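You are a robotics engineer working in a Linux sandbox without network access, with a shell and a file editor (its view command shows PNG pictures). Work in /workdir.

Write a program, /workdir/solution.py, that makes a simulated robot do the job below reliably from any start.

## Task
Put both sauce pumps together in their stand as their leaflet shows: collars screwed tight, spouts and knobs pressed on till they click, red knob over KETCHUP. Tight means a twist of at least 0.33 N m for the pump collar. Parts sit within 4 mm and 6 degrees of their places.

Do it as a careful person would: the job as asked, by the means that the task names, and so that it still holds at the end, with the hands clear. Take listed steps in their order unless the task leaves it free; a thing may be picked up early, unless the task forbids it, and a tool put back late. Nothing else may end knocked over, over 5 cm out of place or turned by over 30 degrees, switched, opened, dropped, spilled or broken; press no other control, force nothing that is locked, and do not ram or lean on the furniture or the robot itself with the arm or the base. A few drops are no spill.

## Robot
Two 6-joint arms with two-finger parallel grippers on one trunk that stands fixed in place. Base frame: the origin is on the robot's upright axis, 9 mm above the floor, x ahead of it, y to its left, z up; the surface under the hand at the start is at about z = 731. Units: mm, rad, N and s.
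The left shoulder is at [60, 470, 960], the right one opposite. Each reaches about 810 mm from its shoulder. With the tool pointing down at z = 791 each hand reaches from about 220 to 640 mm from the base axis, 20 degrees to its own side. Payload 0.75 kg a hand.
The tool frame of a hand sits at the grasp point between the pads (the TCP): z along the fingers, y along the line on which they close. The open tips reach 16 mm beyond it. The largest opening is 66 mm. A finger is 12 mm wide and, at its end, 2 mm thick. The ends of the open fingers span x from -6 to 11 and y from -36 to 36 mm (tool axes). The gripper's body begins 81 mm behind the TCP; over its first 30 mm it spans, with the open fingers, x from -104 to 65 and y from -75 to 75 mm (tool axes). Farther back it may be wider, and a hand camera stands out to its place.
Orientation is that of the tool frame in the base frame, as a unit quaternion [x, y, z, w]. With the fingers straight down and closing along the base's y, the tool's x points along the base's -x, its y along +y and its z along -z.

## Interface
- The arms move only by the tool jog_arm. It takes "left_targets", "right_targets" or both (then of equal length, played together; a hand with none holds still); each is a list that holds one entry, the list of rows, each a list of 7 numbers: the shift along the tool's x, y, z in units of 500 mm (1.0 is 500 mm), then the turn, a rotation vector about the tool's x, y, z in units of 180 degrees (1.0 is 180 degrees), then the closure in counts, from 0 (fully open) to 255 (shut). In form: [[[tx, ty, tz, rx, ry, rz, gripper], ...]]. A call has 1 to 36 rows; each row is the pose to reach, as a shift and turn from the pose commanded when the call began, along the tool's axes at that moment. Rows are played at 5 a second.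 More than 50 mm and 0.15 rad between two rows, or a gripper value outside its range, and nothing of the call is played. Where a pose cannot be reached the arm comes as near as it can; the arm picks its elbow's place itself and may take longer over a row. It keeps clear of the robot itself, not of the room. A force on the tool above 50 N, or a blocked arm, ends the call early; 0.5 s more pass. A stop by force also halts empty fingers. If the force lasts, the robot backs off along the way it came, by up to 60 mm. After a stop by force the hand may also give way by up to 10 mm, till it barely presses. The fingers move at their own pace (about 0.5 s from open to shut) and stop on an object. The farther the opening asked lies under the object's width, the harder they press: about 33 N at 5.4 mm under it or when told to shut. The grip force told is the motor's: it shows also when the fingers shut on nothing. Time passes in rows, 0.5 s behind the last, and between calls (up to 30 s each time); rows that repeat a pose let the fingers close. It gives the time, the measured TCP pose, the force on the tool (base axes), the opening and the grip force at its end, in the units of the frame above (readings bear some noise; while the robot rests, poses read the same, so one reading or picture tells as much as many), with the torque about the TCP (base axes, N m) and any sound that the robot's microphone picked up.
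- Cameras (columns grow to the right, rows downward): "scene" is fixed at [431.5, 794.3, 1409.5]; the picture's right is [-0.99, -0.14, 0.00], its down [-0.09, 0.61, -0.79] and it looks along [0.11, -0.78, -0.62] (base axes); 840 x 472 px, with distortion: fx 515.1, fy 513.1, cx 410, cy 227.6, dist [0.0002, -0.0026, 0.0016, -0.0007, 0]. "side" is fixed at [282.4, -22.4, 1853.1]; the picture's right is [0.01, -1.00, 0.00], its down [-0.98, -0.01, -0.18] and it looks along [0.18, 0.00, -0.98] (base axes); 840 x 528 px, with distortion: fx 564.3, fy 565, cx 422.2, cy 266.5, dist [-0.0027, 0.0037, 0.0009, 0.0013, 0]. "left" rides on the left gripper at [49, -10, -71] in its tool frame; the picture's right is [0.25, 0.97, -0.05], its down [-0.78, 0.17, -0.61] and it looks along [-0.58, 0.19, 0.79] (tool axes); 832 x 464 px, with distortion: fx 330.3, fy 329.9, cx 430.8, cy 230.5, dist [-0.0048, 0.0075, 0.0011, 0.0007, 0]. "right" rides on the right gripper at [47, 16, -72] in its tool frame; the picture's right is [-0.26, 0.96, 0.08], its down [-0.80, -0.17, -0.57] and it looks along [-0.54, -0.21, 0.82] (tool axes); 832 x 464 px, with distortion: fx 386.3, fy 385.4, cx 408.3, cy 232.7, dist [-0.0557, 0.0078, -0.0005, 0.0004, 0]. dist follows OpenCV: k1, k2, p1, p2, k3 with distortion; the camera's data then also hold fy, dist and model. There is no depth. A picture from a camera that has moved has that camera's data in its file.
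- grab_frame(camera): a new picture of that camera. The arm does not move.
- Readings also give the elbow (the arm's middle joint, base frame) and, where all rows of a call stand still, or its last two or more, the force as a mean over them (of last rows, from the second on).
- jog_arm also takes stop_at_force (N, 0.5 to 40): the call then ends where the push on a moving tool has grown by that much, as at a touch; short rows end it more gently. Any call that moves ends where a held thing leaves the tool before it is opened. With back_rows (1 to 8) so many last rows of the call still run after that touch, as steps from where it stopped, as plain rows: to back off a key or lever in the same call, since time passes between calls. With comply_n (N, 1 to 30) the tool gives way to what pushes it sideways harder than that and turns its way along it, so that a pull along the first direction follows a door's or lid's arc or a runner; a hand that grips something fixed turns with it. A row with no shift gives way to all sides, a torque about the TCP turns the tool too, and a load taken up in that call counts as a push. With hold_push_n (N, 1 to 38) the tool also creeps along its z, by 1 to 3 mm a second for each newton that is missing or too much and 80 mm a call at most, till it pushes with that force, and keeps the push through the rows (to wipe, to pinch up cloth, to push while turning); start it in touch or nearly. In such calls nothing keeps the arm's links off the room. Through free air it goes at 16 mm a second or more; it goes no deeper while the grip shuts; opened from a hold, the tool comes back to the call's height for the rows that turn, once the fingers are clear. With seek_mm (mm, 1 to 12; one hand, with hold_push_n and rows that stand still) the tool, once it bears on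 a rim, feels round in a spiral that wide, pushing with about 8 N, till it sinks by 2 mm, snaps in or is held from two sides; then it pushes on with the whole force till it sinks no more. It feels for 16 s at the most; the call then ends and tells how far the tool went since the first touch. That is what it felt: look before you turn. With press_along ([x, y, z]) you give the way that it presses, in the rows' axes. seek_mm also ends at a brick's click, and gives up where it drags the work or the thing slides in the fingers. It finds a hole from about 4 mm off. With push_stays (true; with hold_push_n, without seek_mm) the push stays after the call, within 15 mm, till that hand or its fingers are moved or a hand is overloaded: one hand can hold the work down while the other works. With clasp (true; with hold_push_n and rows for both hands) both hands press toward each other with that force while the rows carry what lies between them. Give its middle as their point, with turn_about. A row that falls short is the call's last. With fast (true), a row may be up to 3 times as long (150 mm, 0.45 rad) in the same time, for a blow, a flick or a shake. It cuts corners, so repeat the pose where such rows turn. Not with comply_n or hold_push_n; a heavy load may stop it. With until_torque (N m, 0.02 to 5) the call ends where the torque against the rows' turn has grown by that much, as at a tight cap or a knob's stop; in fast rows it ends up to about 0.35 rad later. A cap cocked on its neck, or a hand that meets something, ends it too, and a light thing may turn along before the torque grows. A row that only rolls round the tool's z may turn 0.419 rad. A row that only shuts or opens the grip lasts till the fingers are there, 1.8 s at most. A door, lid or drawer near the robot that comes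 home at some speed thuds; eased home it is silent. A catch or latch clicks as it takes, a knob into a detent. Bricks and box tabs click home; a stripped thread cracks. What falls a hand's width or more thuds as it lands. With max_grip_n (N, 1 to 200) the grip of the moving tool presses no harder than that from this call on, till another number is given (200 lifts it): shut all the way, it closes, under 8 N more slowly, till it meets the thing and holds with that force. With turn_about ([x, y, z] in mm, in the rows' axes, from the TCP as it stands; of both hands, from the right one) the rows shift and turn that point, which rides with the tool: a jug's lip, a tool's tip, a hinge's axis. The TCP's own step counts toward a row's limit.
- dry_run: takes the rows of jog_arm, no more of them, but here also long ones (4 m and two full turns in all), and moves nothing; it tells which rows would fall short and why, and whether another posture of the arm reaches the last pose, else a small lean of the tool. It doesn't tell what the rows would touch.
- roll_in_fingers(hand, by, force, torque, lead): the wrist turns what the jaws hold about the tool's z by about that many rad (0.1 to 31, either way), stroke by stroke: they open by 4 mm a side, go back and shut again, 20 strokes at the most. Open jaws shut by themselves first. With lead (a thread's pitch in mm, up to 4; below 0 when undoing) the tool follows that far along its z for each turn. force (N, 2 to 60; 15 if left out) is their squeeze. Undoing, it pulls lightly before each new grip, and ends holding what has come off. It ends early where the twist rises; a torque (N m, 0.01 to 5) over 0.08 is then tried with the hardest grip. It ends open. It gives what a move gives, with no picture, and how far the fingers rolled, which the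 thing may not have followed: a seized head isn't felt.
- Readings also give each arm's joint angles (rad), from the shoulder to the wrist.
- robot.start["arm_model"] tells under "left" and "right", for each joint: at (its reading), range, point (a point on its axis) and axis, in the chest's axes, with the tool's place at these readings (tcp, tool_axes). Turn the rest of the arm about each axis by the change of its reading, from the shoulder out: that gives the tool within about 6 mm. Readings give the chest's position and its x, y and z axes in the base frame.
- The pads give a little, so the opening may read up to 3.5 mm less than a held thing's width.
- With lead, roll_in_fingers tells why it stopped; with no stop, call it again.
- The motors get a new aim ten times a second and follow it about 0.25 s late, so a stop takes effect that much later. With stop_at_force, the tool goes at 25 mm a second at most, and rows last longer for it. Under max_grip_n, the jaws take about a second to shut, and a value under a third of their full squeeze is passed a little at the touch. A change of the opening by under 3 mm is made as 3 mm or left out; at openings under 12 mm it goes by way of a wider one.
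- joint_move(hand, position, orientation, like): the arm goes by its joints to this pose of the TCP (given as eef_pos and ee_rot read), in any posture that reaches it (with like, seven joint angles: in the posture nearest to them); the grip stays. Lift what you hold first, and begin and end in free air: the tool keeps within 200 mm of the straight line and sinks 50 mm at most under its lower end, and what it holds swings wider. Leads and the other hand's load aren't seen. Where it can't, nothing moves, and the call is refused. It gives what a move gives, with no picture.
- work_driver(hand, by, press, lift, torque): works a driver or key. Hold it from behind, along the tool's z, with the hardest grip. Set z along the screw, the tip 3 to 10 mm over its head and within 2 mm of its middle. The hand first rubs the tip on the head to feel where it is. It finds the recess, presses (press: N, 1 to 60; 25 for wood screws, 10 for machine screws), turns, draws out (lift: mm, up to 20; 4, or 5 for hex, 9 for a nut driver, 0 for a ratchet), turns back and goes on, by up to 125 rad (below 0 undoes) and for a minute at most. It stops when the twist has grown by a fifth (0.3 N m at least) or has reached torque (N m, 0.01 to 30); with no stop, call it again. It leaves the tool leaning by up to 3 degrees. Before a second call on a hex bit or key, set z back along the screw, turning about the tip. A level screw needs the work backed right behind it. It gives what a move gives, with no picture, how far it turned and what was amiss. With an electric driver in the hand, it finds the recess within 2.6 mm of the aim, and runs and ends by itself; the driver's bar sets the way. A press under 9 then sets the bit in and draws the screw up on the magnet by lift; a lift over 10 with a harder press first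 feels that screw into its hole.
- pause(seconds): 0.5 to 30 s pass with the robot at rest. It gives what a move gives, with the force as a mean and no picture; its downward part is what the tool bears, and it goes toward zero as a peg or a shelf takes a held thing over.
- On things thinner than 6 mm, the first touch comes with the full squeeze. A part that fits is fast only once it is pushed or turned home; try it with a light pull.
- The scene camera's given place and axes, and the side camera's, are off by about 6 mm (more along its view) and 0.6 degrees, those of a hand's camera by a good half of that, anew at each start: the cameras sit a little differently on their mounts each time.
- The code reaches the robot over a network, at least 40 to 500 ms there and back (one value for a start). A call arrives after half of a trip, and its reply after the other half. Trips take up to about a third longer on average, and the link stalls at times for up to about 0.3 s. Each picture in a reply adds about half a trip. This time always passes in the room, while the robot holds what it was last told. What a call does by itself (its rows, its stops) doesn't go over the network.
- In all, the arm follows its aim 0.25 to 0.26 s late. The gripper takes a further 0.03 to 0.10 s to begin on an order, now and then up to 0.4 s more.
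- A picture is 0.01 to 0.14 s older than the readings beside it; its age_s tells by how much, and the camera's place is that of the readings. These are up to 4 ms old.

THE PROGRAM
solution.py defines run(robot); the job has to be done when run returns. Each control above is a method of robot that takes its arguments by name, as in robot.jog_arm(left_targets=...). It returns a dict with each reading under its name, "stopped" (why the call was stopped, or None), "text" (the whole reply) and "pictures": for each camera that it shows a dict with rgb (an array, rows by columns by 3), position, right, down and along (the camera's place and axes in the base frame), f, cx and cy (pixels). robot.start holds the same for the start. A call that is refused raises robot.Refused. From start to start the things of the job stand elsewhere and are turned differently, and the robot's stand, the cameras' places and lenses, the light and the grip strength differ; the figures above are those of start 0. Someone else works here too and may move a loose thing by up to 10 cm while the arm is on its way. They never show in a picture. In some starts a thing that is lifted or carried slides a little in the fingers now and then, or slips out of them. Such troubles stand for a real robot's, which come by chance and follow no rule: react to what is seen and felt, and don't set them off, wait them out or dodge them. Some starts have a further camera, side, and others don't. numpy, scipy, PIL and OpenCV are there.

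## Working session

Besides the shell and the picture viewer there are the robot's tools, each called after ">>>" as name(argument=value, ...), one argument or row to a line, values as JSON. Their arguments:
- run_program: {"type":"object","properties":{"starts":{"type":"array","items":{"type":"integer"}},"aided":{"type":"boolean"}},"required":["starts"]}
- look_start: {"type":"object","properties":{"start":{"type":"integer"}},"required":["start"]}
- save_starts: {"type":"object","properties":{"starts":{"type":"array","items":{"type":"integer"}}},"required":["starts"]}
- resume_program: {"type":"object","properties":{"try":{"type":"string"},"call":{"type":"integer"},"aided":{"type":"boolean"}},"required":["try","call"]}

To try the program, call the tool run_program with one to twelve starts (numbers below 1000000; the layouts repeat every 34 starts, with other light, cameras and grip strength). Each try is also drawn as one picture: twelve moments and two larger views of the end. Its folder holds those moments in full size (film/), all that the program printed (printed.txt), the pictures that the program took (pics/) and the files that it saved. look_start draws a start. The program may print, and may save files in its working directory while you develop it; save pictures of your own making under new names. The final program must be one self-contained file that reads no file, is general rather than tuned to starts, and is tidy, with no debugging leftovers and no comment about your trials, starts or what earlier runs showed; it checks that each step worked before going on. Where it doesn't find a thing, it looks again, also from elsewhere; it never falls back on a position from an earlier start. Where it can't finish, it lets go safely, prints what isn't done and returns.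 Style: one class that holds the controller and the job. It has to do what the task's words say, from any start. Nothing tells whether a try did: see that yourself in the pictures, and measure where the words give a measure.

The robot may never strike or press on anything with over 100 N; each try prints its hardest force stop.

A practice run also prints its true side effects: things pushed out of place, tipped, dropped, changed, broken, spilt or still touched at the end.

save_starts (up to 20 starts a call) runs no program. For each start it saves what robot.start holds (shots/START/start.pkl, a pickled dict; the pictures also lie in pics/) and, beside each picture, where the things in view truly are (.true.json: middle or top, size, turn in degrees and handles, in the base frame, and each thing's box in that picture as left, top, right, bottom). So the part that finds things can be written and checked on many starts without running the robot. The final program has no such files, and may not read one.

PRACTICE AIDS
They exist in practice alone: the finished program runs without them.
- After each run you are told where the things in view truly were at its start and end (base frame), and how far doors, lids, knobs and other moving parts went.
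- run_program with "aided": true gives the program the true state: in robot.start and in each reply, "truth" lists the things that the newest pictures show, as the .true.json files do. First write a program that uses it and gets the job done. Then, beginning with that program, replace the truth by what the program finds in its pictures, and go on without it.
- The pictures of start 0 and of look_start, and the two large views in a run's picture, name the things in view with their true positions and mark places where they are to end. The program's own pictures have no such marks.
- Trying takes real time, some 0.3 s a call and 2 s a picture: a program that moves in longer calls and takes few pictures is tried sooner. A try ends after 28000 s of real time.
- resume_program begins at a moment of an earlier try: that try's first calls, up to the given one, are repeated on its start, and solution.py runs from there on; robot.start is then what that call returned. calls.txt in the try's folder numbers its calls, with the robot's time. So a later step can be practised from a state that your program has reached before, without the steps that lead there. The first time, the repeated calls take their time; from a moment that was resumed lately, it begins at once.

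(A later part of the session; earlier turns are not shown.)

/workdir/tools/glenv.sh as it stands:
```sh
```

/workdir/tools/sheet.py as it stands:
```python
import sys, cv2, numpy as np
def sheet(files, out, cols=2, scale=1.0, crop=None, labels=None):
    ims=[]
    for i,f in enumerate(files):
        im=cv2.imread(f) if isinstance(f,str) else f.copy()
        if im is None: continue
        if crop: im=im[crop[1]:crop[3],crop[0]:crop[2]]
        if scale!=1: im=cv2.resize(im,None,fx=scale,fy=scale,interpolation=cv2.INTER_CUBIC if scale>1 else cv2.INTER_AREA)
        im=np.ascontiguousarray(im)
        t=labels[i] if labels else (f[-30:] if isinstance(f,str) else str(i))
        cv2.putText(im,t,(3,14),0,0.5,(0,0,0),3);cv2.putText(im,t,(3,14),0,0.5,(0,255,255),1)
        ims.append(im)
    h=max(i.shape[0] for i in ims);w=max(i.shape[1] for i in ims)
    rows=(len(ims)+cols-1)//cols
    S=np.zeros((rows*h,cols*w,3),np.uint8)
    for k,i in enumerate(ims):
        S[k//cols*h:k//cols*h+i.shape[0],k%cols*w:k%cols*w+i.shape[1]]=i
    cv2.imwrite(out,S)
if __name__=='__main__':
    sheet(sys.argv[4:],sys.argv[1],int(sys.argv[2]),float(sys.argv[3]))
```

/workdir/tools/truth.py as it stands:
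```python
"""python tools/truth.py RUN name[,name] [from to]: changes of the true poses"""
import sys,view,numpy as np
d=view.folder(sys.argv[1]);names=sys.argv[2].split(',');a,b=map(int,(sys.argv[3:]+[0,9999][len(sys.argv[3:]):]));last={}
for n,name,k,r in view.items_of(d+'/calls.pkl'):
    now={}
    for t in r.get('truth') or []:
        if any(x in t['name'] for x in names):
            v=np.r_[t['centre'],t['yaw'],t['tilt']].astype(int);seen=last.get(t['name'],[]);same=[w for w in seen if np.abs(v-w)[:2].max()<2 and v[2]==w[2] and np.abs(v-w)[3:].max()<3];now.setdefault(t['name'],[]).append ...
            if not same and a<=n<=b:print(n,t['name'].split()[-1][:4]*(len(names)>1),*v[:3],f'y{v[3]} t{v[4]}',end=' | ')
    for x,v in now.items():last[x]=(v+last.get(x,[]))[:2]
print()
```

```bash
cd /workdir && . tools/env.sh && ts_ 020_86 352 392 170
```

```text
352 look R L stand 0.76 spo32:0.44
352 real 15.8
352 put_in plunger 1
352 pose_in plunger [-0.1 -0.4 -0. -46.5 269.7 -92.5] None
352 plan plunger#33 [590.2 32.5 835.8] t180 a71 4 -> {cost=1.49 arm=left grip=42 spot=None} 
352 pick L plunger#33 42
354 look L stand 0.69 spo31:0.55 plu33:0.90
355 glide L [522.8 285.1 825. ] t40 a52 err [0.3 -0.2 -0.3] F [0.6 -0.2 2.8] w 28.9
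356 look L stand 0.78 plu33:0.94
357 glide L [526. 289.1 809.9] t40 a52 err [1.1 -0.7 1.4] F [-1.3 1.2 2.3] w 28.9
358 glide L [526. 289.1 809.9] t40 a52 err [0.4 0.5 -0.2] F [-2.5 1.8 1.9] w 28.9
359 open_to L 0.00 -> 10.1
360 glide L [526. 289.1 844.9] t40 a52 err [-1. 1.2 -1.1] F [-0.5 0.4 -4.2] w 10.1
361 look L stand 0.73 plu33:0.66 held [526.8 292.5 780.1] tilt 0.8 yaw 52.6
361 insert L plunger#1
361 park right
366 look L R stand 0.79 spo31:0.39 plu33:0.74 held [592.6 31.4 892.8] tilt 1.7 yaw -41.2
367 glide L [589.3 33.3 938.9] t39 a-42 err [-1.2 -1.2 0. ] F [1.7 -2.8 2.8] w 10.1
368 glide L [589.3 33.3 938.9] t39 a-42 err [-1.1 -0. -2. ] F [-12.7 9.2 -2.2] w 10.1
369 glide L [589.3 33.3 938.9] t39 a-42 err [0.1 0.3 -0.8] F [11.8 -9.9 -0.3] w 10.1
371 look L R stand 0.76 spo31:0.25 plu33:0.63 held [591.2 32.3 874.6] tilt 0.3 yaw -41.6
372 glide L [589.2 33.4 928.4] t38 a-42 err [0.3 -0.8 3.7] F [-3.8 2.9 2.4] w 10.1
372 wiggle L [588.9 33.6 928.3] t39 a-42
375 look L R stand 0.79 spo31:0.56 plu33:0.60 held [591.5 31.8 868.3] tilt 0.5 yaw -41.7
376 glide L [588.6 33.9 939.2] t40 a-42 err [0.6 -0.3 -3.5] F [13. -9.7 -0.9] w 10.1
377 glide L [588.6 33.9 939.2] t40 a-42 err [-0.7 0.1 -2.2] F [13.1 -11.9 -1.3] w 10.1
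378 glide L [588.6 33.9 939.2] t40 a-42 err [-0.6 0.4 -2.3] F [-3.1 2.4 -3.8] w 10.1
379 glide L [588.6 33.9 939.2] t40 a-42 err [-0.8 0.6 -2.1] F [-6.6 3.9 -4.3] w 10.1
381 look L R stand 0.77 bar29:0.00 spo31:0.56 plu33:0.63 held [589.5 32.7 873.3] tilt 0.4 yaw -41.5
382 glide L [588.4 33.9 928.6] t40 a-42 err [0.7 -0.5 3.2] F [4.4 -3.3 3.9] w 10.1
384 look L R stand 0.78 plu33:0.63 held [590.9 31.1 867.9] tilt 0.5 yaw -41.4
384 wiggle L [588.2 34.3 928.7] t40 a-42
387 look L R stand 0.77 plu33:0.60 held [590.5 31.5 867.8] tilt 0.5 yaw -41.5
388 glide L [587.6 34.1 900. ] t41 a-42 err [6.2 -5.2 29.2] F [2.7 -2.7 15.2] w 10.1
388 xx insert RuntimeError('the plunger is pushed aside')
388 recover
389 glide L [593.8 28.9 949.2] t44 a-42 err [-1.3 0.2 -4.2] F [-1.6 0.6 -5.3] w 10.1
389 insert L plunger#1
392 look L R stand 0.72 lid28:0.42 bar29:0.52 spo31:0.58 plu33:0.41 held [585.9 38. 885.7] tilt 5.3 yaw -41.5
```

```bash
cd /workdir && . tools/env.sh && python tools/view.py 020_86 366,371,381,387 zoom=590,32,868 mode=or r=45 px=300 cols=8; python tools/truth.py 020_86 plunger,barrel,spring,ball 300 390 | tail -40; ts_ 020_86 300 352 150 | grep -v glide
```

```text
307 spri 581 -222 771 y112 t1 | 308 spri 580 -222 804 y112 t1 | 311 spri 588 34 916 y60 t1 | 315 spri 592 32 903 y59 t2 | 316 spri 591 32 899 y59 t2 | 319 spri 593 33 896 y59 t2 | 320 spri 591 30 887 y59 t2 | 323 barr 595 34 825 y129 t0 | 323 ball 595 34 793 y-30 t65 | 323 spri 595 33 886 y59 t3 | 324 spri 592 34 884 y60 t10 | 335 spri 576 -409 805 y117 t0 | 336 spri 576 -409 806 y117 t0 | 337 spri 597 -72 914 y67 t1 | 341 spri 597 -73 899 y68 t1 | 344 barr 599 -70 825 y130 t0 | 344 ball 599 -70 793 y-83 t29 | 344 spri 600 -71 896 y68 t0 | 345 barr 596 -74 825 y128 t0 | 345 ball 596 -74 793 y-84 t29 | 345 spri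 595 -74 886 y68 t1 | 348 barr 598 -73 825 y127 t0 | 348 ball 598 -73 793 y-85 t29 | 348 spri 598 -73 868 y68 t1 | 349 spri 598 -73 811 y68 t0 | 360 plun 529 293 816 y-94 t0 | 362 plun 530 293 817 y-94 t0 | 363 ball 595 34 793 y-33 t64 | 363 spri 595 33 811 y46 t0 | 363 plun 597 33 929 y172 t1 | 367 plun 595 32 912 y172 t1 | 368 plun 594 34 909 y172 t2 | 369 plun 596 34 910 y171 t1 | 372 plun 596 33 904 y172 t1 | 376 barr 594 34 829 y130 t0 | 376 ball 594 34 797 y-33 t64 | 376 spri 594 33 815 y46 t0 | 376 plun 595 34 908 y172 t1 | 377 barr 593 34 830 y130 t1 | 377 ball 593 33 798 y-32 t64 | 377 spri 593 33 816 y46 t1 | 377 plun 594 34 909 y172 t1 | 379 barr 593 35 831 y130 t0 | 382 barr 595 34 825 y130 t0 | 382 ball 595 34 793 y-33 t64 | 382 spri 595 33 811 y46 t0 | 382 plun 596 33 904 y172 t1 | 388 plun 599 30 903 y172 t7 | 389 barr 594 33 841 y130 t0 | 389 ball 594 33 808 y-33 t63 | 389 spri 594 33 826 y46 t0 | 389 plun 598 30 918 y172 t7 | 390 barr 590 37 825 y130 t0 | 390 ball 590 37 793 y-30 t64 | 390 spri 590 37 811 y44 t0 | 390 plun 592 38 922 y172 t10 | 
301 look R L stand 0.77 pan23:0.58 spo31:0.59 spr37:0.56
301 real 12.6
301 put_in spring 1
301 pose_in spring [-0.2 0.1 -0. -28.9 -260.5 -41.6] 0.5555555555555556
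301 plan spring#37 [587.2 30.1 845.2] t180 a70 4 -> {cost=2.63 arm=right grip=44 spot=None} 
301 pick R spring#37 44
303 look R stand 0.47 sta1:0.17 pan23:0.30 lid27:0.31 spr37:0.69
305 look R stand 0.48 sta1:0.09 gra24:0.42 lid27:0.26 spr37:0.66
307 open_to R 0.00 -> 18.7
309 look R stand 0.51 sta1:0.15 pan23:0.29 lid27:0.26 spr37:0.56 held [573.9 -223. 779.8] tilt 0.7 yaw 86.7
309 find stand#1 0.32 [573.6 -20.8 745.8] tilt 0.1 yaw 2.2
309 insert R spring#1
309 park left
314 look R L stand 0.67 pan23:0.59 spo32:0.40 spr37:0.39 spr38:0.41 held [583.8 32.7 890.5] tilt 0.7 yaw 33.7
318 look R L stand 0.67 spo32:0.38 spr37:0.41 spr38:0.33 held [587.2 30.1 874.3] tilt 0.6 yaw 33.3
319 wiggle R [583.4 27. 914.3] t53 a33
322 look R L stand 0.68 bar29:0.56 spo32:0.22 spr37:0.42 spr38:0.10 held [586. 29.1 863.1] tilt 0.8 yaw 33.3
324 open_to R 36.94 -> 36.7
325 check_seat spring#37 R left
327 look R L stand 0.68 bar29:0.49 spo32:0.40 spr38:0.27
327 real 14.1
327 put_in spring -1
327 pose_in spring [-0.2 -0.3 -0. -49.9 -345.1 -42.5] 0.2727272727272727
327 plan spring#38 [591.7 -73.3 845.8] t180 a70 4 -> {cost=2.06 arm=right grip=40 spot=None} 
327 pick R spring#38 40
329 look R stand 0.57 sta1:0.29 lid27:0.27 spr38:0.78
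331 look R stand 0.60 sta1:0.53 lid27:0.26 spo32:0.57 spr38:0.72
334 open_to R 0.00 -> 17.9
336 look R stand 0.64 sta1:0.20 spr38:0.81 held [568.6 -410.5 781.9] tilt 0.8 yaw 83.6
336 insert R spring#-1
340 look R L stand 0.74 spr38:0.57 held [591.1 -72.5 889.7] tilt 0.7 yaw 33.7
343 look R L stand 0.71 spr38:0.64 held [590.9 -74. 875.4] tilt 0.4 yaw 34.2
344 wiggle R [590.5 -74.2 915.8] t30 a34
347 look R L stand 0.71 bar30:0.26 spo32:0.50 spr38:0.54 held [587.5 -75.5 862.5] tilt 2.4 yaw 34.2
349 open_to R 36.94 -> 37.1
350 check_seat spring#38 R left
352 look R L stand 0.76 spo32:0.44
352 real 15.8
352 put_in plunger 1
352 pose_in plunger [-0.1 -0.4 -0. -46.5 269.7 -92.5] None
352 plan plunger#33 [590.2 32.5 835.8] t180 a71 4 -> {cost=1.49 arm=left grip=42 spot=None} 
352 pick L plunger#33 42
```

View /workdir/v/a.png

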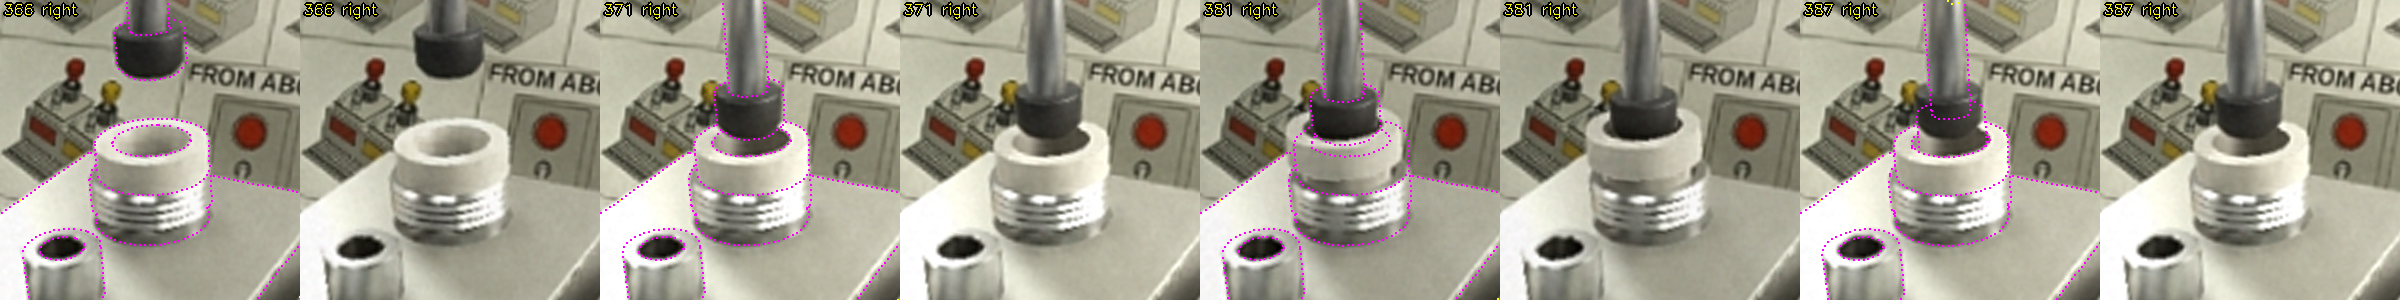

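```bash
cd /workdir && . tools/env.sh && for r in 020_74 020_69; do echo == $r; a=$(grep -m1 "put_in plunger" runs/020_start${r#020_}/trace.txt | awk '{print $1}'); ts_ $r $((a+9)) $((a+70)) 130 | grep -v "^[0-9]* look\|pose_in\|real" | head -48; done
```

```text
== 020_74
353 glide L [581.9 22.4 955.3] t41 a-43 err [1.1 1.1 0.3] F [12.1 -11.4 1.5] w 10.1
354 glide L [581.9 22.4 955.3] t41 a-43 err [-0.3 0. -0.2] F [11.5 -9.8 1.2] w 10.1
357 glide L [581.9 22.5 944.5] t41 a-43 err [0.1 -0.6 2.5] F [2.2 -1.5 3.1] w 10.1
360 glide L [582.2 22.2 915.5] t41 a-42 err [1.4 -0.8 3.9] F [2.4 -0.9 3.5] w 10.1
361 glide L [582.2 22.2 915.5] t41 a-42 err [0.5 -0.2 0.9] F [4.2 -3.2 3.5] w 10.1
361 press L [581.5 22.2 915.5] t42 a-42 (7,12,17)
362 glide L [581.5 22.2 916.4] t42 a-42 err [-0.5 1.1 -1.8] F [10. -7.9 5.1] w 10.1 [-0. -0. -7.]
363 glide L [581.5 22.2 914.6] t42 a-42 err [0.4 0.1 0.1] F [-9.2 7.7 0.9] w 10.1 [0. 0. 0.]
364 open_to L 29.23 -> 29.2
365 glide L [570.4 31.4 954.1] t42 a-42 err [0.3 0.4 -0.1] F [9.4 -8.5 -0.5] w 29.2
365 check_seat plunger#33 L right
367 put_in plunger -1
367 plan plunger#34 [588. -86.2 850.3] t180 a14 4 -> {cost=0.96 arm=right grip=40 spot=None} 
367 pick R plunger#34 40
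370 glide R [560.8 -289.8 840.4] t30 a-17 err [-0. 0. -0.1] F [-5.6 -2.3 1.6] w 29.7
372 glide R [564.8 -291. 824.8] t30 a-17 err [0.4 0.2 0.2] F [-5.2 -2.3 2.9] w 29.7
373 open_to R 0.00 -> 10.3
374 glide R [564.8 -291. 859.8] t30 a-17 err [-0.8 -0.1 -1.4] F [0. -0.5 -3.6] w 10.3
375 insert R plunger#-1
375 park left
381 glide R [587.7 -86.4 955.9] t29 a31 err [0.3 -1.1 -0. ] F [1.1 1.3 3. ] w 10.3
382 glide R [587.7 -86.4 955.9] t29 a31 err [0.1 -1. 0.2] F [-10.1 -8.2 -2.9] w 10.3
383 glide R [587.7 -86.4 955.9] t29 a31 err [0. -0. 0.3] F [-8.2 -7.3 -1.7] w 10.3
386 glide R [587.4 -86.5 945.1] t30 a31 err [0.6 -0.1 3.5] F [11.2 7.8 2.2] w 10.3
386 wiggle R [587.2 -86.6 945.1] t30 a30
390 glide R [587.3 -86.5 916.4] t30 a30 err [2.1 1.9 11.7] F [1.4 0.7 7.2] w 10.3
390 press R [586. -87.8 916.4] t32 a31 (7,12,17)
391 glide R [586. -87.8 928.1] t32 a31 err [-1.5 -1.1 -3.9] F [8.8 6.9 4.9] w 10.3 [-0. -0. -7.]
392 glide R [586. -87.8 924.3] t32 a31 err [-1. -0.9 -8.6] F [-4.8 -3.2 9. ] w 10.3 [-0. -0. -12.]
393 glide R [586. -87.8 915.6] t32 a31 err [-0.7 -0.4 0.3] F [8.9 6.3 -1.2] w 10.3 [0. 0. 0.]
394 open_to R 29.24 -> 29.2
395 glide R [575.6 -94.4 955. ] t32 a31 err [-0.1 -0.9 -2.1] F [0.5 0.5 -4.3] w 29.2
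395 check_seat plunger#34 R left
397 put_in collar 1
397 plan collar#35 [585.9 19.6 872.5] t180 a13 4 -> {cost=1.94 arm=left grip=42 spot=None} 
397 pick L collar#35 42
400 glide L [477.7 144.2 798.3] t40 a27 err [-0.4 1.1 -0.2] F [-5.2 4.2 2.2] w 66.0
402 glide L [482.5 146.6 783.1] t40 a27 err [0.2 -0. 0.4] F [-4.5 5.3 2.8] w 66.0
403 open_to L 0.00 -> 46.7
404 glide L [482.5 146.6 818.1] t40 a27 err [0.5 -0.2 0.3] F [5.8 -7.2 -4. ] w 46.7
405 insert L collar#1
405 park right
== 020_69
494 insert R plunger#1
499 glide R [603.4 10.1 947.9] t50 a30 err [0.3 -0.5 0.4] F [2.4 0.9 2.1] w 10.2
502 glide R [603. 10.1 937.6] t50 a30 err [2.1 0.1 4. ] F [5. 4.9 6.9] w 10.2
502 wiggle R [602.1 9.8 937.5] t51 a30
506 glide R [603. 10.2 948.4] t49 a30 err [0.5 -1.9 -3.2] F [-9.8 -10.8 -2.4] w 10.2
507 glide R [603. 10.2 948.4] t49 a30 err [0.8 -1.9 -3. ] F [-10.3 -11. -2. ] w 10.2
508 glide R [603. 10.2 948.4] t49 a30 err [0.7 -0.9 -0.7] F [-1.6 -2.3 -5.2] w 10.2
509 glide R [603. 10.2 948.4] t49 a30 err [0.4 -0.3 0.1] F [10.2 9.7 -1. ] w 10.2
512 glide R [602.9 10.2 937.9] t49 a30 err [1.5 -1. 4.1] F [-0.7 -1.4 3.3] w 10.2
512 wiggle R [602.4 10. 937.9] t50 a29
516 glide R [602.9 10.1 948.6] t49 a30 err [0.3 -0.7 -1.6] F [-10.1 -10.4 -1.8] w 10.2
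517 glide R [602.9 10.1 948.6] t49 a30 err [0.8 -0.4 -1.4] F [-8. -10.8 -2.2] w 10.2
518 glide R [602.9 10.1 948.6] t49 a30 err [0.4 0.1 -1.3] F [11.9 11.3 -2.2] w 10.2
521 glide R [602.8 10.1 938.1] t49 a30 err [0.3 -1.2 3.7] F [11.3 11.8 0.6] w 10.2
521 wiggle R [602.3 10.1 938. ] t50 a30
524 xx insert RuntimeError('the plunger does not go in')
524 recover
525 glide R [601.7 9.8 961.7] t50 a30 err [0.1 -2.2 -5. ] F [-0.5 0.9 -4.5] w 10.2
525 insert R plunger#1
526 park right
530 redness knob#39 33 -> 0.05 
530 find knob#39 0.66 [553.2 -341.3 757.4] tilt 0.1 yaw 87.4 
532 glide R [602.6 4. 948.9] t50 a45 err [-1.5 0. -2.3] F [-10.9 -9.1 -1.1] w 10.2
533 glide R [602.6 4. 948.9] t50 a45 err [-1.8 1.4 -1.9] F [-11.6 -9. -1.6] w 10.2
534 glide R [602.6 4. 948.9] t50 a45 err [-0.6 0.6 -0.6] F [-0.4 0.6 -3.9] w 10.2
535 glide R [602.6 4. 948.9] t50 a45 err [-0.7 0.9 0.1] F [10.6 10.1 -1.6] w 10.2
538 glide R [602.7 4.2 938.3] t50 a44 err [-0.7 0.3 3.9] F [-2.7 -3.2 3.4] w 10.2
538 wiggle R [602.5 3.7 938.2] t50 a44
542 glide R [602.8 4.4 948.8] t49 a44 err [-1.5 -0.5 -3.6] F [-10.5 -10. -1.1] w 10.2
543 glide R [602.8 4.4 948.8] t49 a44 err [-1.5 -0.1 -4.1] F [-8.5 -7.5 -0.9] w 10.2
544 glide R [602.8 4.4 948.8] t49 a44 err [-1.3 0.4 -3.7] F [-11.1 -10.5 -1.7] w 10.2
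545 glide R [602.8 4.4 948.8] t49 a44 err [-0.4 1.4 3.7] F [-8.6 -8.4 -3.1] w 10.2
548 glide R [602.6 4.3 948.7] t50 a44 err [-1. 1.2 -1.6] F [11.5 9.8 -0.2] w 10.2
549 glide R [602.6 4.3 948.7] t50 a44 err [0.3 -0.2 -2.8] F [12.8 12.2 -1.8] w 10.2
550 glide R [602.6 4.3 948.7] t50 a44 err [-0.3 -0.2 -2.2] F [10.5 7.9 -2.1] w 10.2
551 glide R [602.6 4.3 948.7] t50 a44 err [-0.2 1. 2. ] F [11.3 10.2 -1.7] w 10.2
554 glide R [602.5 4.2 948.7] t50 a44 err [-1.3 0. -4.6] F [-7.4 -5.8 -0.1] w 10.2
555 glide R [602.5 4.2 948.7] t50 a44 err [-0.6 -0.4 -0.7] F [13. 11. -1.1] w 10.2
```

```bash
cd /workdir && . tools/env.sh && r=020_74; a=$(grep -m1 "put_in knob" runs/020_start74/trace.txt | awk '{print $1}'); ts_ $r $((a+9)) 690 130 | grep -v "real" | grep -v "look.*stand [0-9.]* *$" | sed -E 's/(stand [0-9.]+).*((kno|spo)[0-9]+:[0-9.]+ held)/\1 \2/' | head -100
```

```text
572 glide R [503.3 -268.4 823.2] t50 a-3 err [-0.2 0.3 -0.6] F [3.9 2.2 -5.2] w 39.6
573 look R stand 0.57 kno39:0.42 held [507.8 -268. 792.6] tilt 1.8 yaw -3.1
573 insert R knob#1
575 hop R [548.9 -9.7 1016.3] t64 a46 err [-0.6 -0.4 6.2] 
579 look R L stand 0.76 kno39:0.75 held [584.2 23.9 937.4] tilt 0.7 yaw 30.6
580 glide R [580. 19. 955.3] t52 a30 err [-1.1 0.3 -2.6] F [-3.9 -4.5 1.1] w 39.6
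581 glide R [580. 19. 955.3] t52 a30 err [-0.3 1. 2.4] F [-0.7 -0.7 -3.7] w 39.6
582 glide R [580. 19. 955.3] t52 a30 err [0. 0.7 0.2] F [10.2 10.5 -0.2] w 39.6
584 look R L stand 0.74 kno39:0.58 held [584.9 22.4 925.9] tilt 0.1 yaw 30.8
585 glide R [579.9 18.9 944.7] t52 a30 err [1.6 0.3 6.7] F [2.4 1.8 5.3] w 39.6
585 wiggle R [579.5 18.6 946.4] t52 a30
588 look R L stand 0.74 kno39:0.63 held [583.8 21.4 911.9] tilt 0.8 yaw 31.4
589 glide R [579.6 18.8 940.8] t51 a30 err [-0.4 -1.1 -0.5] F [-8.2 -9.9 0. ] w 39.6
589 press R [579.4 18.8 940.8] t52 a30 (4,8)
590 glide R [579.4 18.8 940.3] t52 a30 err [-0.2 -1.1 0. ] F [-7.8 -9.7 -0.2] w 39.6 [0. 0. 0.]
591 open_to R 58.85 -> 58.7
592 glide R [563.8 8.9 979. ] t52 a30 err [0.8 -1.2 -0.4] F [6.2 7.7 -1.3] w 58.7
592 check_seat knob#39 R left
594 look R L stand 0.73 spo32:0.50 kno39:0.49
594 pose_in knob [1.5 -0.3 0. -0.3 -0.6 0.2] 0.49107142857142855
594 push_home knob#39
594 park right
597 look L stand 0.73 kno39:0.72
598 glide L [575.8 27. 972.9] t40 a-43 err [-0.4 0.2 -0.3] F [-8. 7.5 -1.4] w 0.0
599 look L stand 0.75 kno39:0.82
600 glide L [579.9 23.3 957.9] t40 a-43 err [0.4 0.6 -0. ] F [-8.7 6.5 -1.3] w 0.0
600 press L [579.9 23.3 949.7] t40 a-43 (8,16,23,29,34,38)
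601 glide L [579.9 23.3 957.9] t40 a-43 err [0.5 0.1 -0.9] F [-0.6 1.8 8.5] w 0.0 [-0. -0. -8.]
602 glide L [579.9 23.3 957. ] t40 a-43 err [-1.2 1.5 -0.8] F [4.8 -4.5 13.3] w 0.0 [-0. -0. -16.]
603 glide L [579.9 23.3 956.2] t40 a-43 err [-1.5 0.3 -0.5] F [-8.3 5.7 23.5] w 0.0 [-0. -0. -23.]
604 !! None heard: snap
604 glide L [579.9 23.3 955.7] t40 a-43 err [-1.7 0.7 -1.3] F [1.7 -1.9 26.2] w 0.0 [-0. -0. -29.]
605 glide L [579.9 23.3 954.4] t40 a-43 err [-0.8 0.8 1.5] F [0.3 -0.5 -1.1] w 0.0 [0. 0. 0.]
606 open_to L 6.00 -> 6.0
607 glide L [570.3 33.3 996.7] t40 a-43 err [1.2 0.3 -1.4] F [9.4 -7.7 1. ] w 6.0
607 check_seat knob#39 left
608 look L stand 0.75 kno39:0.76
608 pose_in knob [1.2 -1.7 -0. -0.3 -0.9 -1.5] 0.76
608 put_in knob -1
608 pose_in knob [0.2 -1.1 0. -100.7 317.8 -154.3] None
608 plan knob#40 [586.9 -87. 911.5] t180 a6 4 -> {cost=4.58 arm=left grip=46 spot=None} 
608 pick L knob#40 46
610 hop L [543. 143.2 958.4] t65 a-33 err [0.2 -4.2 -2.1] 
612 look L stand 0.51 sta1:0.48 lid27:0.11 spo31:0.08 kno40:0.67
613 glide L [484.2 234. 801.2] t60 a-25 err [-0.9 -1.2 0.2] F [-3.6 1.7 3.8] w 59.1
614 look L stand 0.45 sta1:0.52 spo31:0.08 kno40:0.65
615 glide L [491.2 230.5 787.3] t60 a-25 err [-0. -0.4 0.2] F [-2.9 0. 3.4] w 59.1
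616 open_to L 0.00 -> 39.8
617 glide L [491.2 230.5 822.3] t60 a-25 err [0.1 0. -0.4] F [3.7 -1.4 -4.4] w 39.8
618 look L stand 0.52 kno40:0.64 held [496.2 227.8 794.2] tilt 0.5 yaw -24.8
618 insert L knob#-1
620 hop L [594.8 -15.8 1020.7] t69 a-43 err [-1.1 1.8 8.9] 
624 look L R stand 0.70 kno40:0.54 held [585.8 -89.8 939.1] tilt 1.4 yaw -46.9
625 glide L [582. -83.5 953.8] t59 a-47 err [1.2 1.2 -2.3] F [-10.3 11.5 -0.4] w 39.8
626 glide L [582. -83.5 953.8] t59 a-47 err [-0.8 -0.1 -1.4] F [-0.4 1.3 -3.7] w 39.8
627 glide L [582. -83.5 953.8] t59 a-47 err [-0.3 0.2 0.1] F [4.6 -5.5 -2.4] w 39.8
629 look L R stand 0.70 kno40:0.52 held [585.5 -87.8 926.2] tilt 0.1 yaw -47.1
630 glide L [582. -83.5 943. ] t59 a-47 err [0.2 -0.2 -0. ] F [2.3 -2.7 2.5] w 39.8
632 look L R stand 0.69 kno40:0.54 held [585.7 -88. 915.2] tilt 0.8 yaw -46.9
633 glide L [581.9 -83.3 939.2] t60 a-47 err [-0. 0.2 0. ] F [4.4 -5.2 -3. ] w 39.8
633 press L [581.8 -83.3 939.1] t60 a-47 (4,8)
634 glide L [581.8 -83.3 939.2] t60 a-47 err [0. 0.2 -2.1] F [-6.3 6.5 4.3] w 39.8 [-0. -0. -4.]
635 glide L [581.8 -83.3 937.1] t60 a-47 err [0.3 0.1 0.4] F [-6.7 7.1 1.4] w 39.8 [0. 0. 0.]
636 open_to L 58.84 -> 58.7
637 glide L [567.5 -67.6 973.3] t60 a-47 err [0.4 -0.4 0.9] F [10.7 -12. -1.1] w 58.7
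637 check_seat knob#40 L right
639 look L R stand 0.70 pan23:0.23 kno39:0.54 kno40:0.62
639 pose_in knob [-0.3 -1. -0. -0.3 0.1 0.2] 0.6206896551724138
639 push_home knob#40
639 park left
642 look R stand 0.68 kno40:0.69
643 glide R [580.9 -92.1 974.1] t30 a43 err [-0.6 -0.5 -0.8] F [1.8 1. 2. ] w 0.0
644 look R stand 0.66 kno40:0.57
645 glide R [583.8 -89.4 958.7] t30 a43 err [-0.3 -0.8 -0.7] F [-2.1 -1.8 3.6] w 0.0
645 press R [583.8 -89.4 950.4] t30 a43 (8,16,23,29,34,38)
646 glide R [583.8 -89.4 957.9] t30 a43 err [0.5 -0.5 -0.5] F [-4.6 -4.4 9.7] w 0.0 [-0. -0. -8.]
647 glide R [583.8 -89.4 957.4] t30 a43 err [-0.9 -0.9 -0.3] F [5.8 3.2 13.6] w 0.0 [-0. -0. -16.]
648 !! None heard: snap
648 glide R [583.8 -89.4 957.1] t30 a43 err [-1. -1.2 -1.6] F [-7.4 -4.8 22.9] w 0.0 [-0. -0. -23.]
649 glide R [583.8 -89.4 955.5] t30 a43 err [-0.1 -0. 1. ] F [-0.7 -0.7 2.3] w 0.0 [0. 0. 0.]
650 open_to R 6.00 -> 6.0
651 glide R [576.5 -96.2 997.1] t30 a43 err [-1.2 0.5 -1.8] F [1.1 0.8 -4. ] w 6.0
651 check_seat knob#40 right
652 look R stand 0.70 kno40:0.77
652 pose_in knob [-1.6 0.1 -0. -0. 0.7 -0.9] 0.7678571428571429
652 put_in spout 1
652 pose_in spout [1.3 -1.8 3.6 5. 321.4 -102.4] 0.8809523809523809
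652 plan spout#31 [538.2 21.9 863.5] t180 a4 4 -> {cost=2.04 arm=left grip=28 spot=None} 
652 pick L spout#31 28
654 hop L [534.5 311.8 890.9] t51 a-12 err [4. 1.9 9.5] 
656 look L stand 0.75 spo31:0.64
657 glide L [538.2 335.9 808.3] t53 a2 err [-1.1 0.5 -0.5] F [-3.4 1.4 4.5] w 34.7
658 look L stand 0.70 spo31:0.42
659 glide L [546.2 336.5 793.6] t52 a1 err [-0.1 -0.1 0.1] F [-4. 0.6 3.2] w 34.7
660 open_to L 0.00 -> 15.2
661 glide L [546.2 336.5 828.6] t52 a1 err [-0.1 -0.3 0.6] F [4.5 -2.7 -5.3] w 15.2
662 look L stand 0.52 spo31:0.33 held [553.2 335.6 795.3] tilt 2.2 yaw 1.6
662 insert L spout#1
662 park right
665 hop L [527.1 276. 1021.4] t56 a-27 err [-0.9 -0.2 -8. ] 
```

```bash
cd /workdir && . tools/env.sh && ts_ 020_69 76 104 150 | grep -v "real"; python tools/truth.py 020_69 grate 76 130; python tools/view.py 020_69 88,92,95,100 zoom=held mode=orl r=120 px=300 cols=6
```

```text
77 look L R stand 0.76 pan23:0.86 jar25:0.55 jar26:0.37 bar29:0.25
77 pose_in pan [0.2 2.2 0.4 -0.1 1.5 -0.2] 0.8571428571428571
77 put_in grate 0
77 pose_in grate [-0.2 -2.1 -0.2 -52.8 -266.9 -12.5] 0.7037037037037037
77 plan grate#24 [500.8 -41. 780.8] t160 a-180 4 -> {cost=8.68 arm=right grip=215 spot=None} 
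77 pick R grate#24 215
79 look R stand 0.81 gra24:0.99
80 glide R [453.4 -282.8 798.3] t10 a90 err [0.3 -1.5 0.7] F [1.5 0.1 2.4] w 50.9
81 look R stand 0.89 gra24:1.00
82 glide R [453.6 -281.2 782.3] t10 a90 err [0.5 -0.7 -0.2] F [-0.1 -0.4 1.8] w 50.9
83 open_to R 0.00 -> 40.3
84 glide R [453.6 -281.2 817.3] t10 a90 err [-1. -0.6 -1.4] F [-0.9 -0.4 -4.3] w 40.3
85 look R stand 0.52 gra24:0.75 held [452.6 -296.1 791. ] tilt 1.2 yaw 0.8
85 insert R grate#0
85 park left
90 look R L stand 0.61 gra24:0.31 held [501. -41.5 800.4] tilt 19.6 yaw 1.0
91 glide R [493.7 -27.1 813.1] t22 a27 err [-0.6 -1.1 -1.2] F [-6.7 -8.4 1.3] w 40.3
92 glide R [493.7 -27.1 813.1] t22 a27 err [0.8 -0.9 -0.5] F [-2.6 -4.1 -1.4] w 40.3
93 glide R [493.7 -27.1 813.1] t22 a27 err [-0.3 0.3 0.6] F [-4.7 -3.4 -1.4] w 40.3
95 look R L stand 0.58 gra24:0.19 jar25:0.48 held [501.5 -40.7 790.2] tilt 19.6 yaw -0.1
95 xx insert RuntimeError('the grate has slid in the grip')
95 recover
96 glide R [493.2 -26.7 833.8] t22 a27 err [-0.5 0.1 -0.9] F [-0.1 -0.1 -4.8] w 40.3
96 insert R grate#0
100 look R L stand 0.56 gra24:0.20 lid27:0.32 held [502.1 -40.6 800.9] tilt 19.8 yaw 0.3
100 xx insert RuntimeError('the grate has slid in the grip')
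100 recover
100 set_down R arr(9, 4, 4)
100 park left
103 look R stand 0.77 gra24:0.88 held [342.1 -275.5 775.9] tilt 0.6 yaw 149.8
104 glide R [336. -284.6 775.4] t10 a-118 err [-0.6 -1.7 0.7] F [-2.8 -3.3 1.1] w 40.3
84  449 -305 800 y90 t0 | 87  497 -51 808 y90 t19 | 91  498 -52 796 y90 t19 | 92  499 -52 797 y89 t20 | 93  498 -51 798 y89 t19 | 96  497 -50 817 y89 t19 | 97  498 -50 808 y89 t20 | 102  338 -283 784 y-121 t1 | 104  338 -282 759 y-120 t0 | 105  338 -282 756 y-120 t0 | 114  337 -282 790 y-120 t0 | 116  498 -51 809 y-90 t20 | 120  498 -51 798 y-90 t20 | 123  498 -51 786 y-90 t21 | 126  498 -53 786 y-91 t20 | 127  499 -51 788 y-91 t21 | 128  501 -50 777 y-90 t0 | 
```

View /workdir/v/a.png

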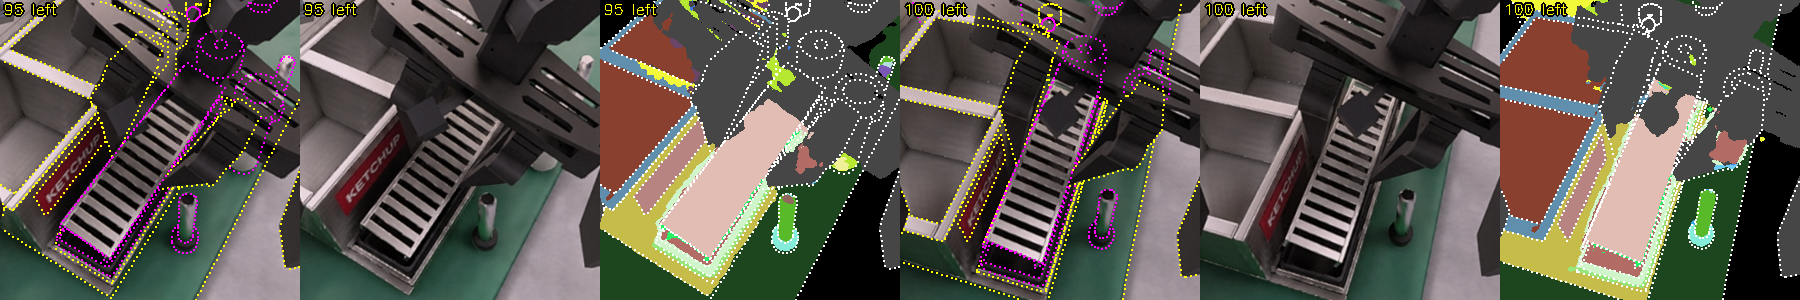

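```bash
cd /workdir && . tools/env.sh && tr_ 020_69 290 298 170 | grep -v "real"; ts_ 020_69 440 470 150 | grep -v "real"; python tools/truth.py 020_69 spring 440 490
```

```text
290 open_to L 0.00 -> 32.3
291 glide L [520.1 228. 886.4] t50 a-65 err [-0.5 -0.1 -2.3] [-0. 0.1 -0.1] F [-0.6 0.2 -4.7] Mz 0.06 w 32.3
292 look L stand 0.53 sta1:0.55 pan23:0.45 lid28:0.05 bar29:1.00 bar30:0.40 plu34:0.32 col35:0.46 kno39:0.00 held [520.6 223.6 788.3] tilt 0.8 yaw -65.4
292 find knob#39 0.00 [510.7 -311.7 757.2] tilt 0.1 yaw 147.1 
292 insert L barrel#1
292 carry L arr(1, 4, 4) 92
292 park right
293 travel R [355.9 -439.3 1095.5] t22 a6 err [-0.4 1.2 2.8] 
294 REFUSED joint_move it found no way there; nothing moved
294 xx hop Refused('it found no way there; nothing moved')
296 travel L [604.5 12.7 988.1] t51 a-59 err [-0.8 -1.9 3.5] 
296 watch R [607.8 10.5 871.2] arr(3, 6) 30
297 travel R [476.4 -66.2 956.9] t27 a41 err [-0.7 -0.7 -1.5] 
440 open_to R 0.00 -> 17.6
441 glide R [573.7 -422.9 843. ] t31 a-44 err [-0.9 -0.3 -0.4] F [-0.7 -0.4 -4.9] w 17.6
442 look R stand 0.82 spr37:0.84 held [575. -425.7 793.5] tilt 1.1 yaw -43.3
442 insert R spring#-1
442 park left
447 look R L stand 0.83 spr37:0.71 held [607.7 -97.1 896.5] tilt 0.9 yaw 29.6
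448 glide R [606. -98.4 933.5] t31 a30 err [0.2 0.8 3. ] F [11.7 8.9 0.6] w 17.6
449 glide R [606. -98.4 933.5] t31 a30 err [0.1 -0.1 -0.1] F [6.2 5.4 1.1] w 17.6
451 look R L stand 0.81 spr37:0.63 held [608.9 -96.6 884.6] tilt 0.3 yaw 29.3
452 glide R [605.8 -98.3 923.1] t31 a30 err [-0. -0.4 -0. ] F [0.5 -0.1 1.8] w 17.6
454 look R L stand 0.81 spr37:0.53 held [608. -96.5 874.6] tilt 1.6 yaw 29.3
455 glide R [605.4 -98.4 904. ] t32 a29 err [2.1 1. 16. ] F [6.5 5.2 5.4] w 17.6
456 open_to R 36.34 -> 36.8
457 glide R [596.3 -103.9 958.1] t34 a29 err [0.4 -1.3 -0.4] F [10.8 7.6 0. ] w 36.8
457 check_seat spring#37 R left
459 look R L stand 0.78 bar30:0.42
459 find spring#37 0.49 [612.7 -93.1 869.1] tilt 9.0 yaw -10.9
459 pose_in spring [-1.7 -8.9 0. -6.8 2.9 73.6] 0.48623853211009177
459 xx check_seat RuntimeError('the spring is not in its place')
459 xx insert RuntimeError('the spring is not in its place')
459 recover
459 pose_in spring [-1.7 -8.9 0. -6.8 2.9 73.6] 0.48623853211009177
459 plan spring#37 [611.7 -94.5 855.4] t180 a23 6 -> {cost=1.49 arm=right grip=40 spot=None} 
459 pick R spring#37 40
461 look R stand 0.71 sta1:0.38 spr37:0.56
462 glide R [598.9 -95.8 932.7] t35 a34 err [0.6 -0.2 2. ] F [-3.2 -3.1 0.8] w 36.8
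463 look R stand 0.76 spr37:0.77
464 glide R [606.4 -90.7 916.7] t30 a33 err [-1.1 -1.5 -0.9] F [-11.1 -8.7 -0.9] w 36.8
465 glide R [606.4 -90.7 916.7] t30 a33 err [-1.1 -1.5 -0.9] F [-10.9 -7.9 -1.3] w 36.8
466 glide R [606.4 -90.7 916.7] t30 a33 err [-0.2 -0.5 -1.9] F [-11.3 -8.1 -1.4] w 36.8
467 open_to R 0.00 -> 18.2
468 glide R [606.4 -90.7 951.7] t30 a33 err [-1.9 -0. -7.4] F [-9.6 -6.4 -2.1] w 18.2
469 look R stand 0.80 spr37:0.68 held [612. -92.9 897.3] tilt 8.9 yaw 48.9
469 insert R spring#-1
441  569 -436 817 y-151 t1 | 444  606 -108 921 y-78 t1 | 445  606 -108 920 y-78 t1 | 448  607 -107 912 y-78 t1 | 449  607 -108 909 y-78 t0 | 452  607 -108 899 y-78 t0 | 455  610 -106 896 y-78 t3 | 456  608 -104 894 y-79 t10 | 468  605 -103 923 y-78 t10 | 470  606 -108 921 y-97 t2 | 474  609 -106 909 y-97 t2 | 475  610 -106 908 y-97 t2 | 477  611 -105 905 y-97 t2 | 478  608 -106 898 y-97 t2 | 481  608 -105 881 y-97 t1 | 482  609 -105 822 y-100 t0 | 
```

```bash
cd /workdir && . tools/env.sh && ts_ 020_78 318 372 140 | grep -v "real\|glide"| head -70; python tools/truth.py 020_78 ball 300 490
```

```text
319 look R stand 0.64 sta1:0.59 pan23:0.21 spr38:0.34
321 look R stand 0.71 spo31:0.43
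323 look R stand 0.75 sta1:0.45
325 look R stand 0.67 spo31:0.59 spr38:0.00
325 xx choose RuntimeError('the ball is not to be seen')
325 recover
325 seek ball#42
327 look scene side stand 0.50 sta1:0.17 pan23:0.43 gra24:0.48 lid27:0.22 lid28:0.33 bar29:0.18 bar30:0.54 spo31:0.46 col36:0.45 spr38:0.19
329 look L stand 0.71 pan23:0.48 plu34:0.58
329 find ball#42 0.57 [600.4 155.5 756.3] tilt 0.0 yaw 0.5 
329 pose_in ball [0. 0. 0. -19.5 104.2 -41.1] 0.5714285714285714
329 plan ball#42 [620.2 55.8 882.6] t180 a-130 6 -> {cost=11.33 arm=left grip=0 spot=None} 
329 pick L ball#42 0
331 look L stand 0.45 sta1:0.58 lid28:0.12
333 look L stand 0.40 sta1:0.38
335 open_to L 0.00 -> 13.9
337 look L stand 0.48 bal42:0.00 held [601.6 151.7 792.9] tilt 20.5 yaw -44.8
337 xx pick RuntimeError('the ball has slid in the grip')
337 recover
337 insert L ball#1
341 look L R stand 0.72 pan23:0.34 bal42:0.00 held [623.8 52.2 898.5] tilt 39.9 yaw -29.9
341 xx insert RuntimeError('the ball has slid in the grip')
341 recover
341 insert L ball#1
345 look L R stand 0.75 pan23:0.50 bal42:0.00 held [623. 54. 898.6] tilt 40.0 yaw -29.7
345 xx insert RuntimeError('the ball has slid in the grip')
345 recover
345 set_down L arr(3, 4, 4)
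345 park right
348 look L stand 0.48 spr37:0.52 bal42:0.00 held [338.1 4.3 774.9] tilt 0.4 yaw -59.3
350 open_to L 32.57 -> 32.8
352 look L stand 0.55 sta1:0.21 spr37:0.56 bal42:0.28
352 refit ball#42 0.60 [338.4 4.8 737.5] tilt 0.6 yaw -59.7
352 pose_in ball [0. 0. 0. -293.8 -52.7 -49.6] 0.6
352 plan ball#42 [619.9 55.8 882.5] t180 a-129 8 -> {cost=4.67 arm=left grip=0 spot=None} 
352 pick L ball#42 0
354 look L stand 0.54 sta1:0.15 spr37:0.44 bal42:0.27
354 find stand#1 0.35 [603.2 5. 756.2] tilt 0.0 yaw 0.4 
354 refit ball#42 0.75 [337.8 5.4 739.9] tilt 2.6 yaw -0.7
354 xx approach RuntimeError('the way to the ball is blocked')
354 xx pick RuntimeError('the way to the ball is blocked')
354 recover
354 pose_in ball [0. 0. 0. -294.5 -51.9 -57.5] 0.7538461538461538
354 plan ball#42 [619.7 55.7 882.6] t180 a-128 10 -> {cost=inf arm=left grip=0 spot=None} 
354 recover
354 seek ball#42
356 look scene side stand 0.58 sta1:0.34 pan23:0.49 lid27:0.44 bar29:0.30 spo31:0.47 plu33:0.53 col36:0.48 spr38:0.36
358 look L stand 0.76 sta1:0.48
358 look_round left
360 look L stand 0.71 sta1:0.58 pan23:0.43 kno40:0.56
362 look L stand 0.76
364 look L stand 0.77 pan23:0.52
366 look L stand 0.76
366 find ball#42 0.53 [336.6 6.7 748.4] tilt 0.0 yaw 0.5 
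366 pose_in ball [0. 0. 0. -296. -50.5 -48.8] 0.525
366 plan ball#42 [619.8 55.7 882.7] t180 a-127 12 -> {cost=4.64 arm=left grip=0 spot=None} 
366 pick L ball#42 0
368 look L stand 0.60 sta1:0.17 bal42:0.37
368 find stand#1 0.39 [602.7 4. 756.2] tilt 0.0 yaw 1.0 
368 refit ball#42 0.80 [337.8 5.4 739.7] tilt 0.9 yaw -1.4
368 xx approach RuntimeError('the way to the ball is blocked')
368 xx pick RuntimeError('the way to the ball is blocked')
368 recover
368 pose_in ball [0. 0. 0. -294.7 -51.9 -57.8] 0.8
368 plan ball#42 [619.8 55.8 882.5] t180 a-128 14 -> {cost=inf arm=left grip=0 spot=None} 
368 recover
368 seek ball#42
370 look scene side stand 0.58 sta1:0.34 pan23:0.56 gra24:0.59 lid27:0.44 lid28:0.58 bar29:0.37 bar30:0.57 spo31:0.47 plu33:0.58 col36:0.52 
370 find spring#38 0.33 [437.4 -345.4 757.4] tilt 11.0 yaw -104.1 
372 look L stand 0.78 sta1:0.58
300  622 -54 802 y-137 t65 | 305  608 151 763 y-49 t1 | 327  622 -54 802 y-137 t65 | 335  607 150 763 y-51 t11 | 336  603 153 796 y-51 t11 | 338  623 53 898 y-37 t20 | 339  623 53 899 y-37 t20 | 343  622 54 898 y-37 t20 | 346  622 54 899 y-37 t20 | 347  341 9 780 y-67 t26 | 349  342 7 754 y-66 t26 | 
```

```bash
cd /workdir && . tools/env.sh && python tools/view.py 020_78 333:left,337:left,341:left,352:left,354:left,368:left zoom=ball mode=orl r=40 px=260 cols=9; cat tools/view.py
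```

```text
"""python tools/view.py RUN N[:cam][,N..] [zoom=part#|held|shape] [mode=o|r|l] [cols=3] [r=60] [px=400]"""
import sys,glob,pickle,numpy as np,cv2
sys.path[:0]=['/workdir/tools','/workdir/build']
from sol import *
from sheet import sheet
PAL=np.random.default_rng(3).integers(40,255,(256,3)).astype('u1');PAL[0]=0;PAL[1]=(30,70,30);PAL[3]=70;PAL[255]=0
def items_of(path):
    out=[]
    with open(path,'rb') as f:
        while 1:
            try:out.append(pickle.load(f))
            except Exception:return out
def folder(r):return r if '/' in r else glob.glob(f'/workdir/runs/{r}')[0] if glob.glob(f'/workdir/runs/{r}') else sorted(glob.glob(f'/workdir/runs/{r.replace("_","_start")}' if '_' in r else f'/workdir/runs/{r}_*')+glob.glob(f'/workdir/runs/{r.replace("_","_start")}_*'))[0]
def undist(bgr,p):
    real,ideal=(np.array([[p['f'],0,p['cx']],[0,fy,p['cy']],[0,0,1]]) for fy in(p.get('fy',p['f']),p['f']))
    return cv2.remap(bgr,*cv2.initUndistortRectifyMap(real,np.array(p.get('dist',np.zeros(5)),float),None,ideal,bgr.shape[1::-1],cv2.CV_32FC1),cv2.INTER_CUBIC,borderMode=cv2.BORDER_REPLICATE)
INDEX={}
def file_of(d,k):
    if d not in INDEX:
        import json;INDEX[d]={}
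        for f in sorted(glob.glob(d+'/pics/*.json')):
            if '.true' not in f:j=json.load(open(f));INDEX[d].setdefault((tuple(j['position']),tuple(j['along']),j.get('age_s')),f[:-4]+'png')
    p=k['pic'];return INDEX[d].get((tuple(map(float,p['position'])),tuple(map(float,p['along'])),p.get('age_s')),f"{d}/pics/{k['n']:03}_{k['name']}.png")
def image(d,k):return undist(cv2.imread(file_of(d,k)),k['pic'])
def draw(bgr,k,mode='o',zoom=None,r=60,px=400):
    p=k['pic'];Ci=inverse(k['C']);f=p['f'];cen=np.array([p['cx'],p['cy']]);h,w=bgr.shape[:2];ang=np.arctan2(p['right'][2],-p['down'][2])
    if mode=='l':bgr=PAL[k['labels'] if k['labels'].ndim==2 and k['labels'].shape[1]>1 else cv2.imdecode(k['labels'],0)]
    A=np.eye(3)[:2];size=(w,h)
    if k['name'] in HANDS and abs(ang)>np.pi/2:A=np.array([[-1.,0,w-1],[0,-1,h-1]])
    if zoom is not None:
        if zoom=='tips':P=apply(Ci@min(k['tools'].values(),key=lambda t:np.abs(apply(Ci@t[0],TIPS)[:2]).sum()/max(apply(Ci@t[0],TIPS)[2],1))[0],TIPS)
        elif ',' in zoom:P=apply(Ci,np.array(eval(zoom),float))
        else:
            g=[x for x in k['frames'] if x[0]!='finger' and(zoom=='held' and x[5] or str(x[4])==zoom or x[0]==zoom)]
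            P=min((apply(scaled(Ci@x[1],x[2]),MESHES[x[0]].middle) for x in g),key=lambda P:norm(P[:2])+1e3*(P[2]<0)) if g else np.array([0,0,100.])
        m=P[:2]/P[2]*f+cen;s=px/2/(r*f/P[2]);A=cv2.getRotationMatrix2D(tuple(m),np.degrees(ang),s);A[:,2]+=px/2-m;size=(px,px)
    im=cv2.warpAffine(bgr,A,size,flags=cv2.INTER_NEAREST if mode=='l' else cv2.INTER_CUBIC)
    if mode!='r':
        e=outline([(MESHES[x[0]],scaled(Ci@x[1],x[2])) for x in k['frames']],f,3 if zoom is None else 5/s);uv=(e.P[:,:2]/e.P[:,2:]*f+cen)@A[:,:2].T+A[:,2]
        for (u,v),i in zip(uv,e.item):
            if 0<=u<size[0]-1 and 0<=v<size[1]-1:im[round(v):round(v)+1+(zoom is not None),round(u):round(u)+1+(zoom is not None)]=(255,255,255) if mode=='l' else (255,0,255) if k['frames'][i][0] in KINDS else (0,255,255)
    return im
if __name__=='__main__':
    d=folder(sys.argv[1]);K=items_of(d+'/looks.pkl');o=dict(a.split('=') for a in sys.argv[3:]);ims=[];lab=[]
    for t in sys.argv[2].split(','):
        n,_,cam=t.partition(':');a,_,b=n.partition('-')
        for k in K:
            if int(a)<=k['n']<=int(b or a) and k['name'].startswith(cam):
                for m in o.get('mode','o'):ims.append(draw(image(d,k),k,m,o.get('zoom'),float(o.get('r',60)),int(o.get('px',400))));lab.append(f"{k['n']} {k['name']}")
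    sheet(ims,'/workdir/v/a.png',min(len(ims),int(o.get('cols',4 if 'zoom' in o else 2))),float(o.get('scale',1)),labels=lab)
```

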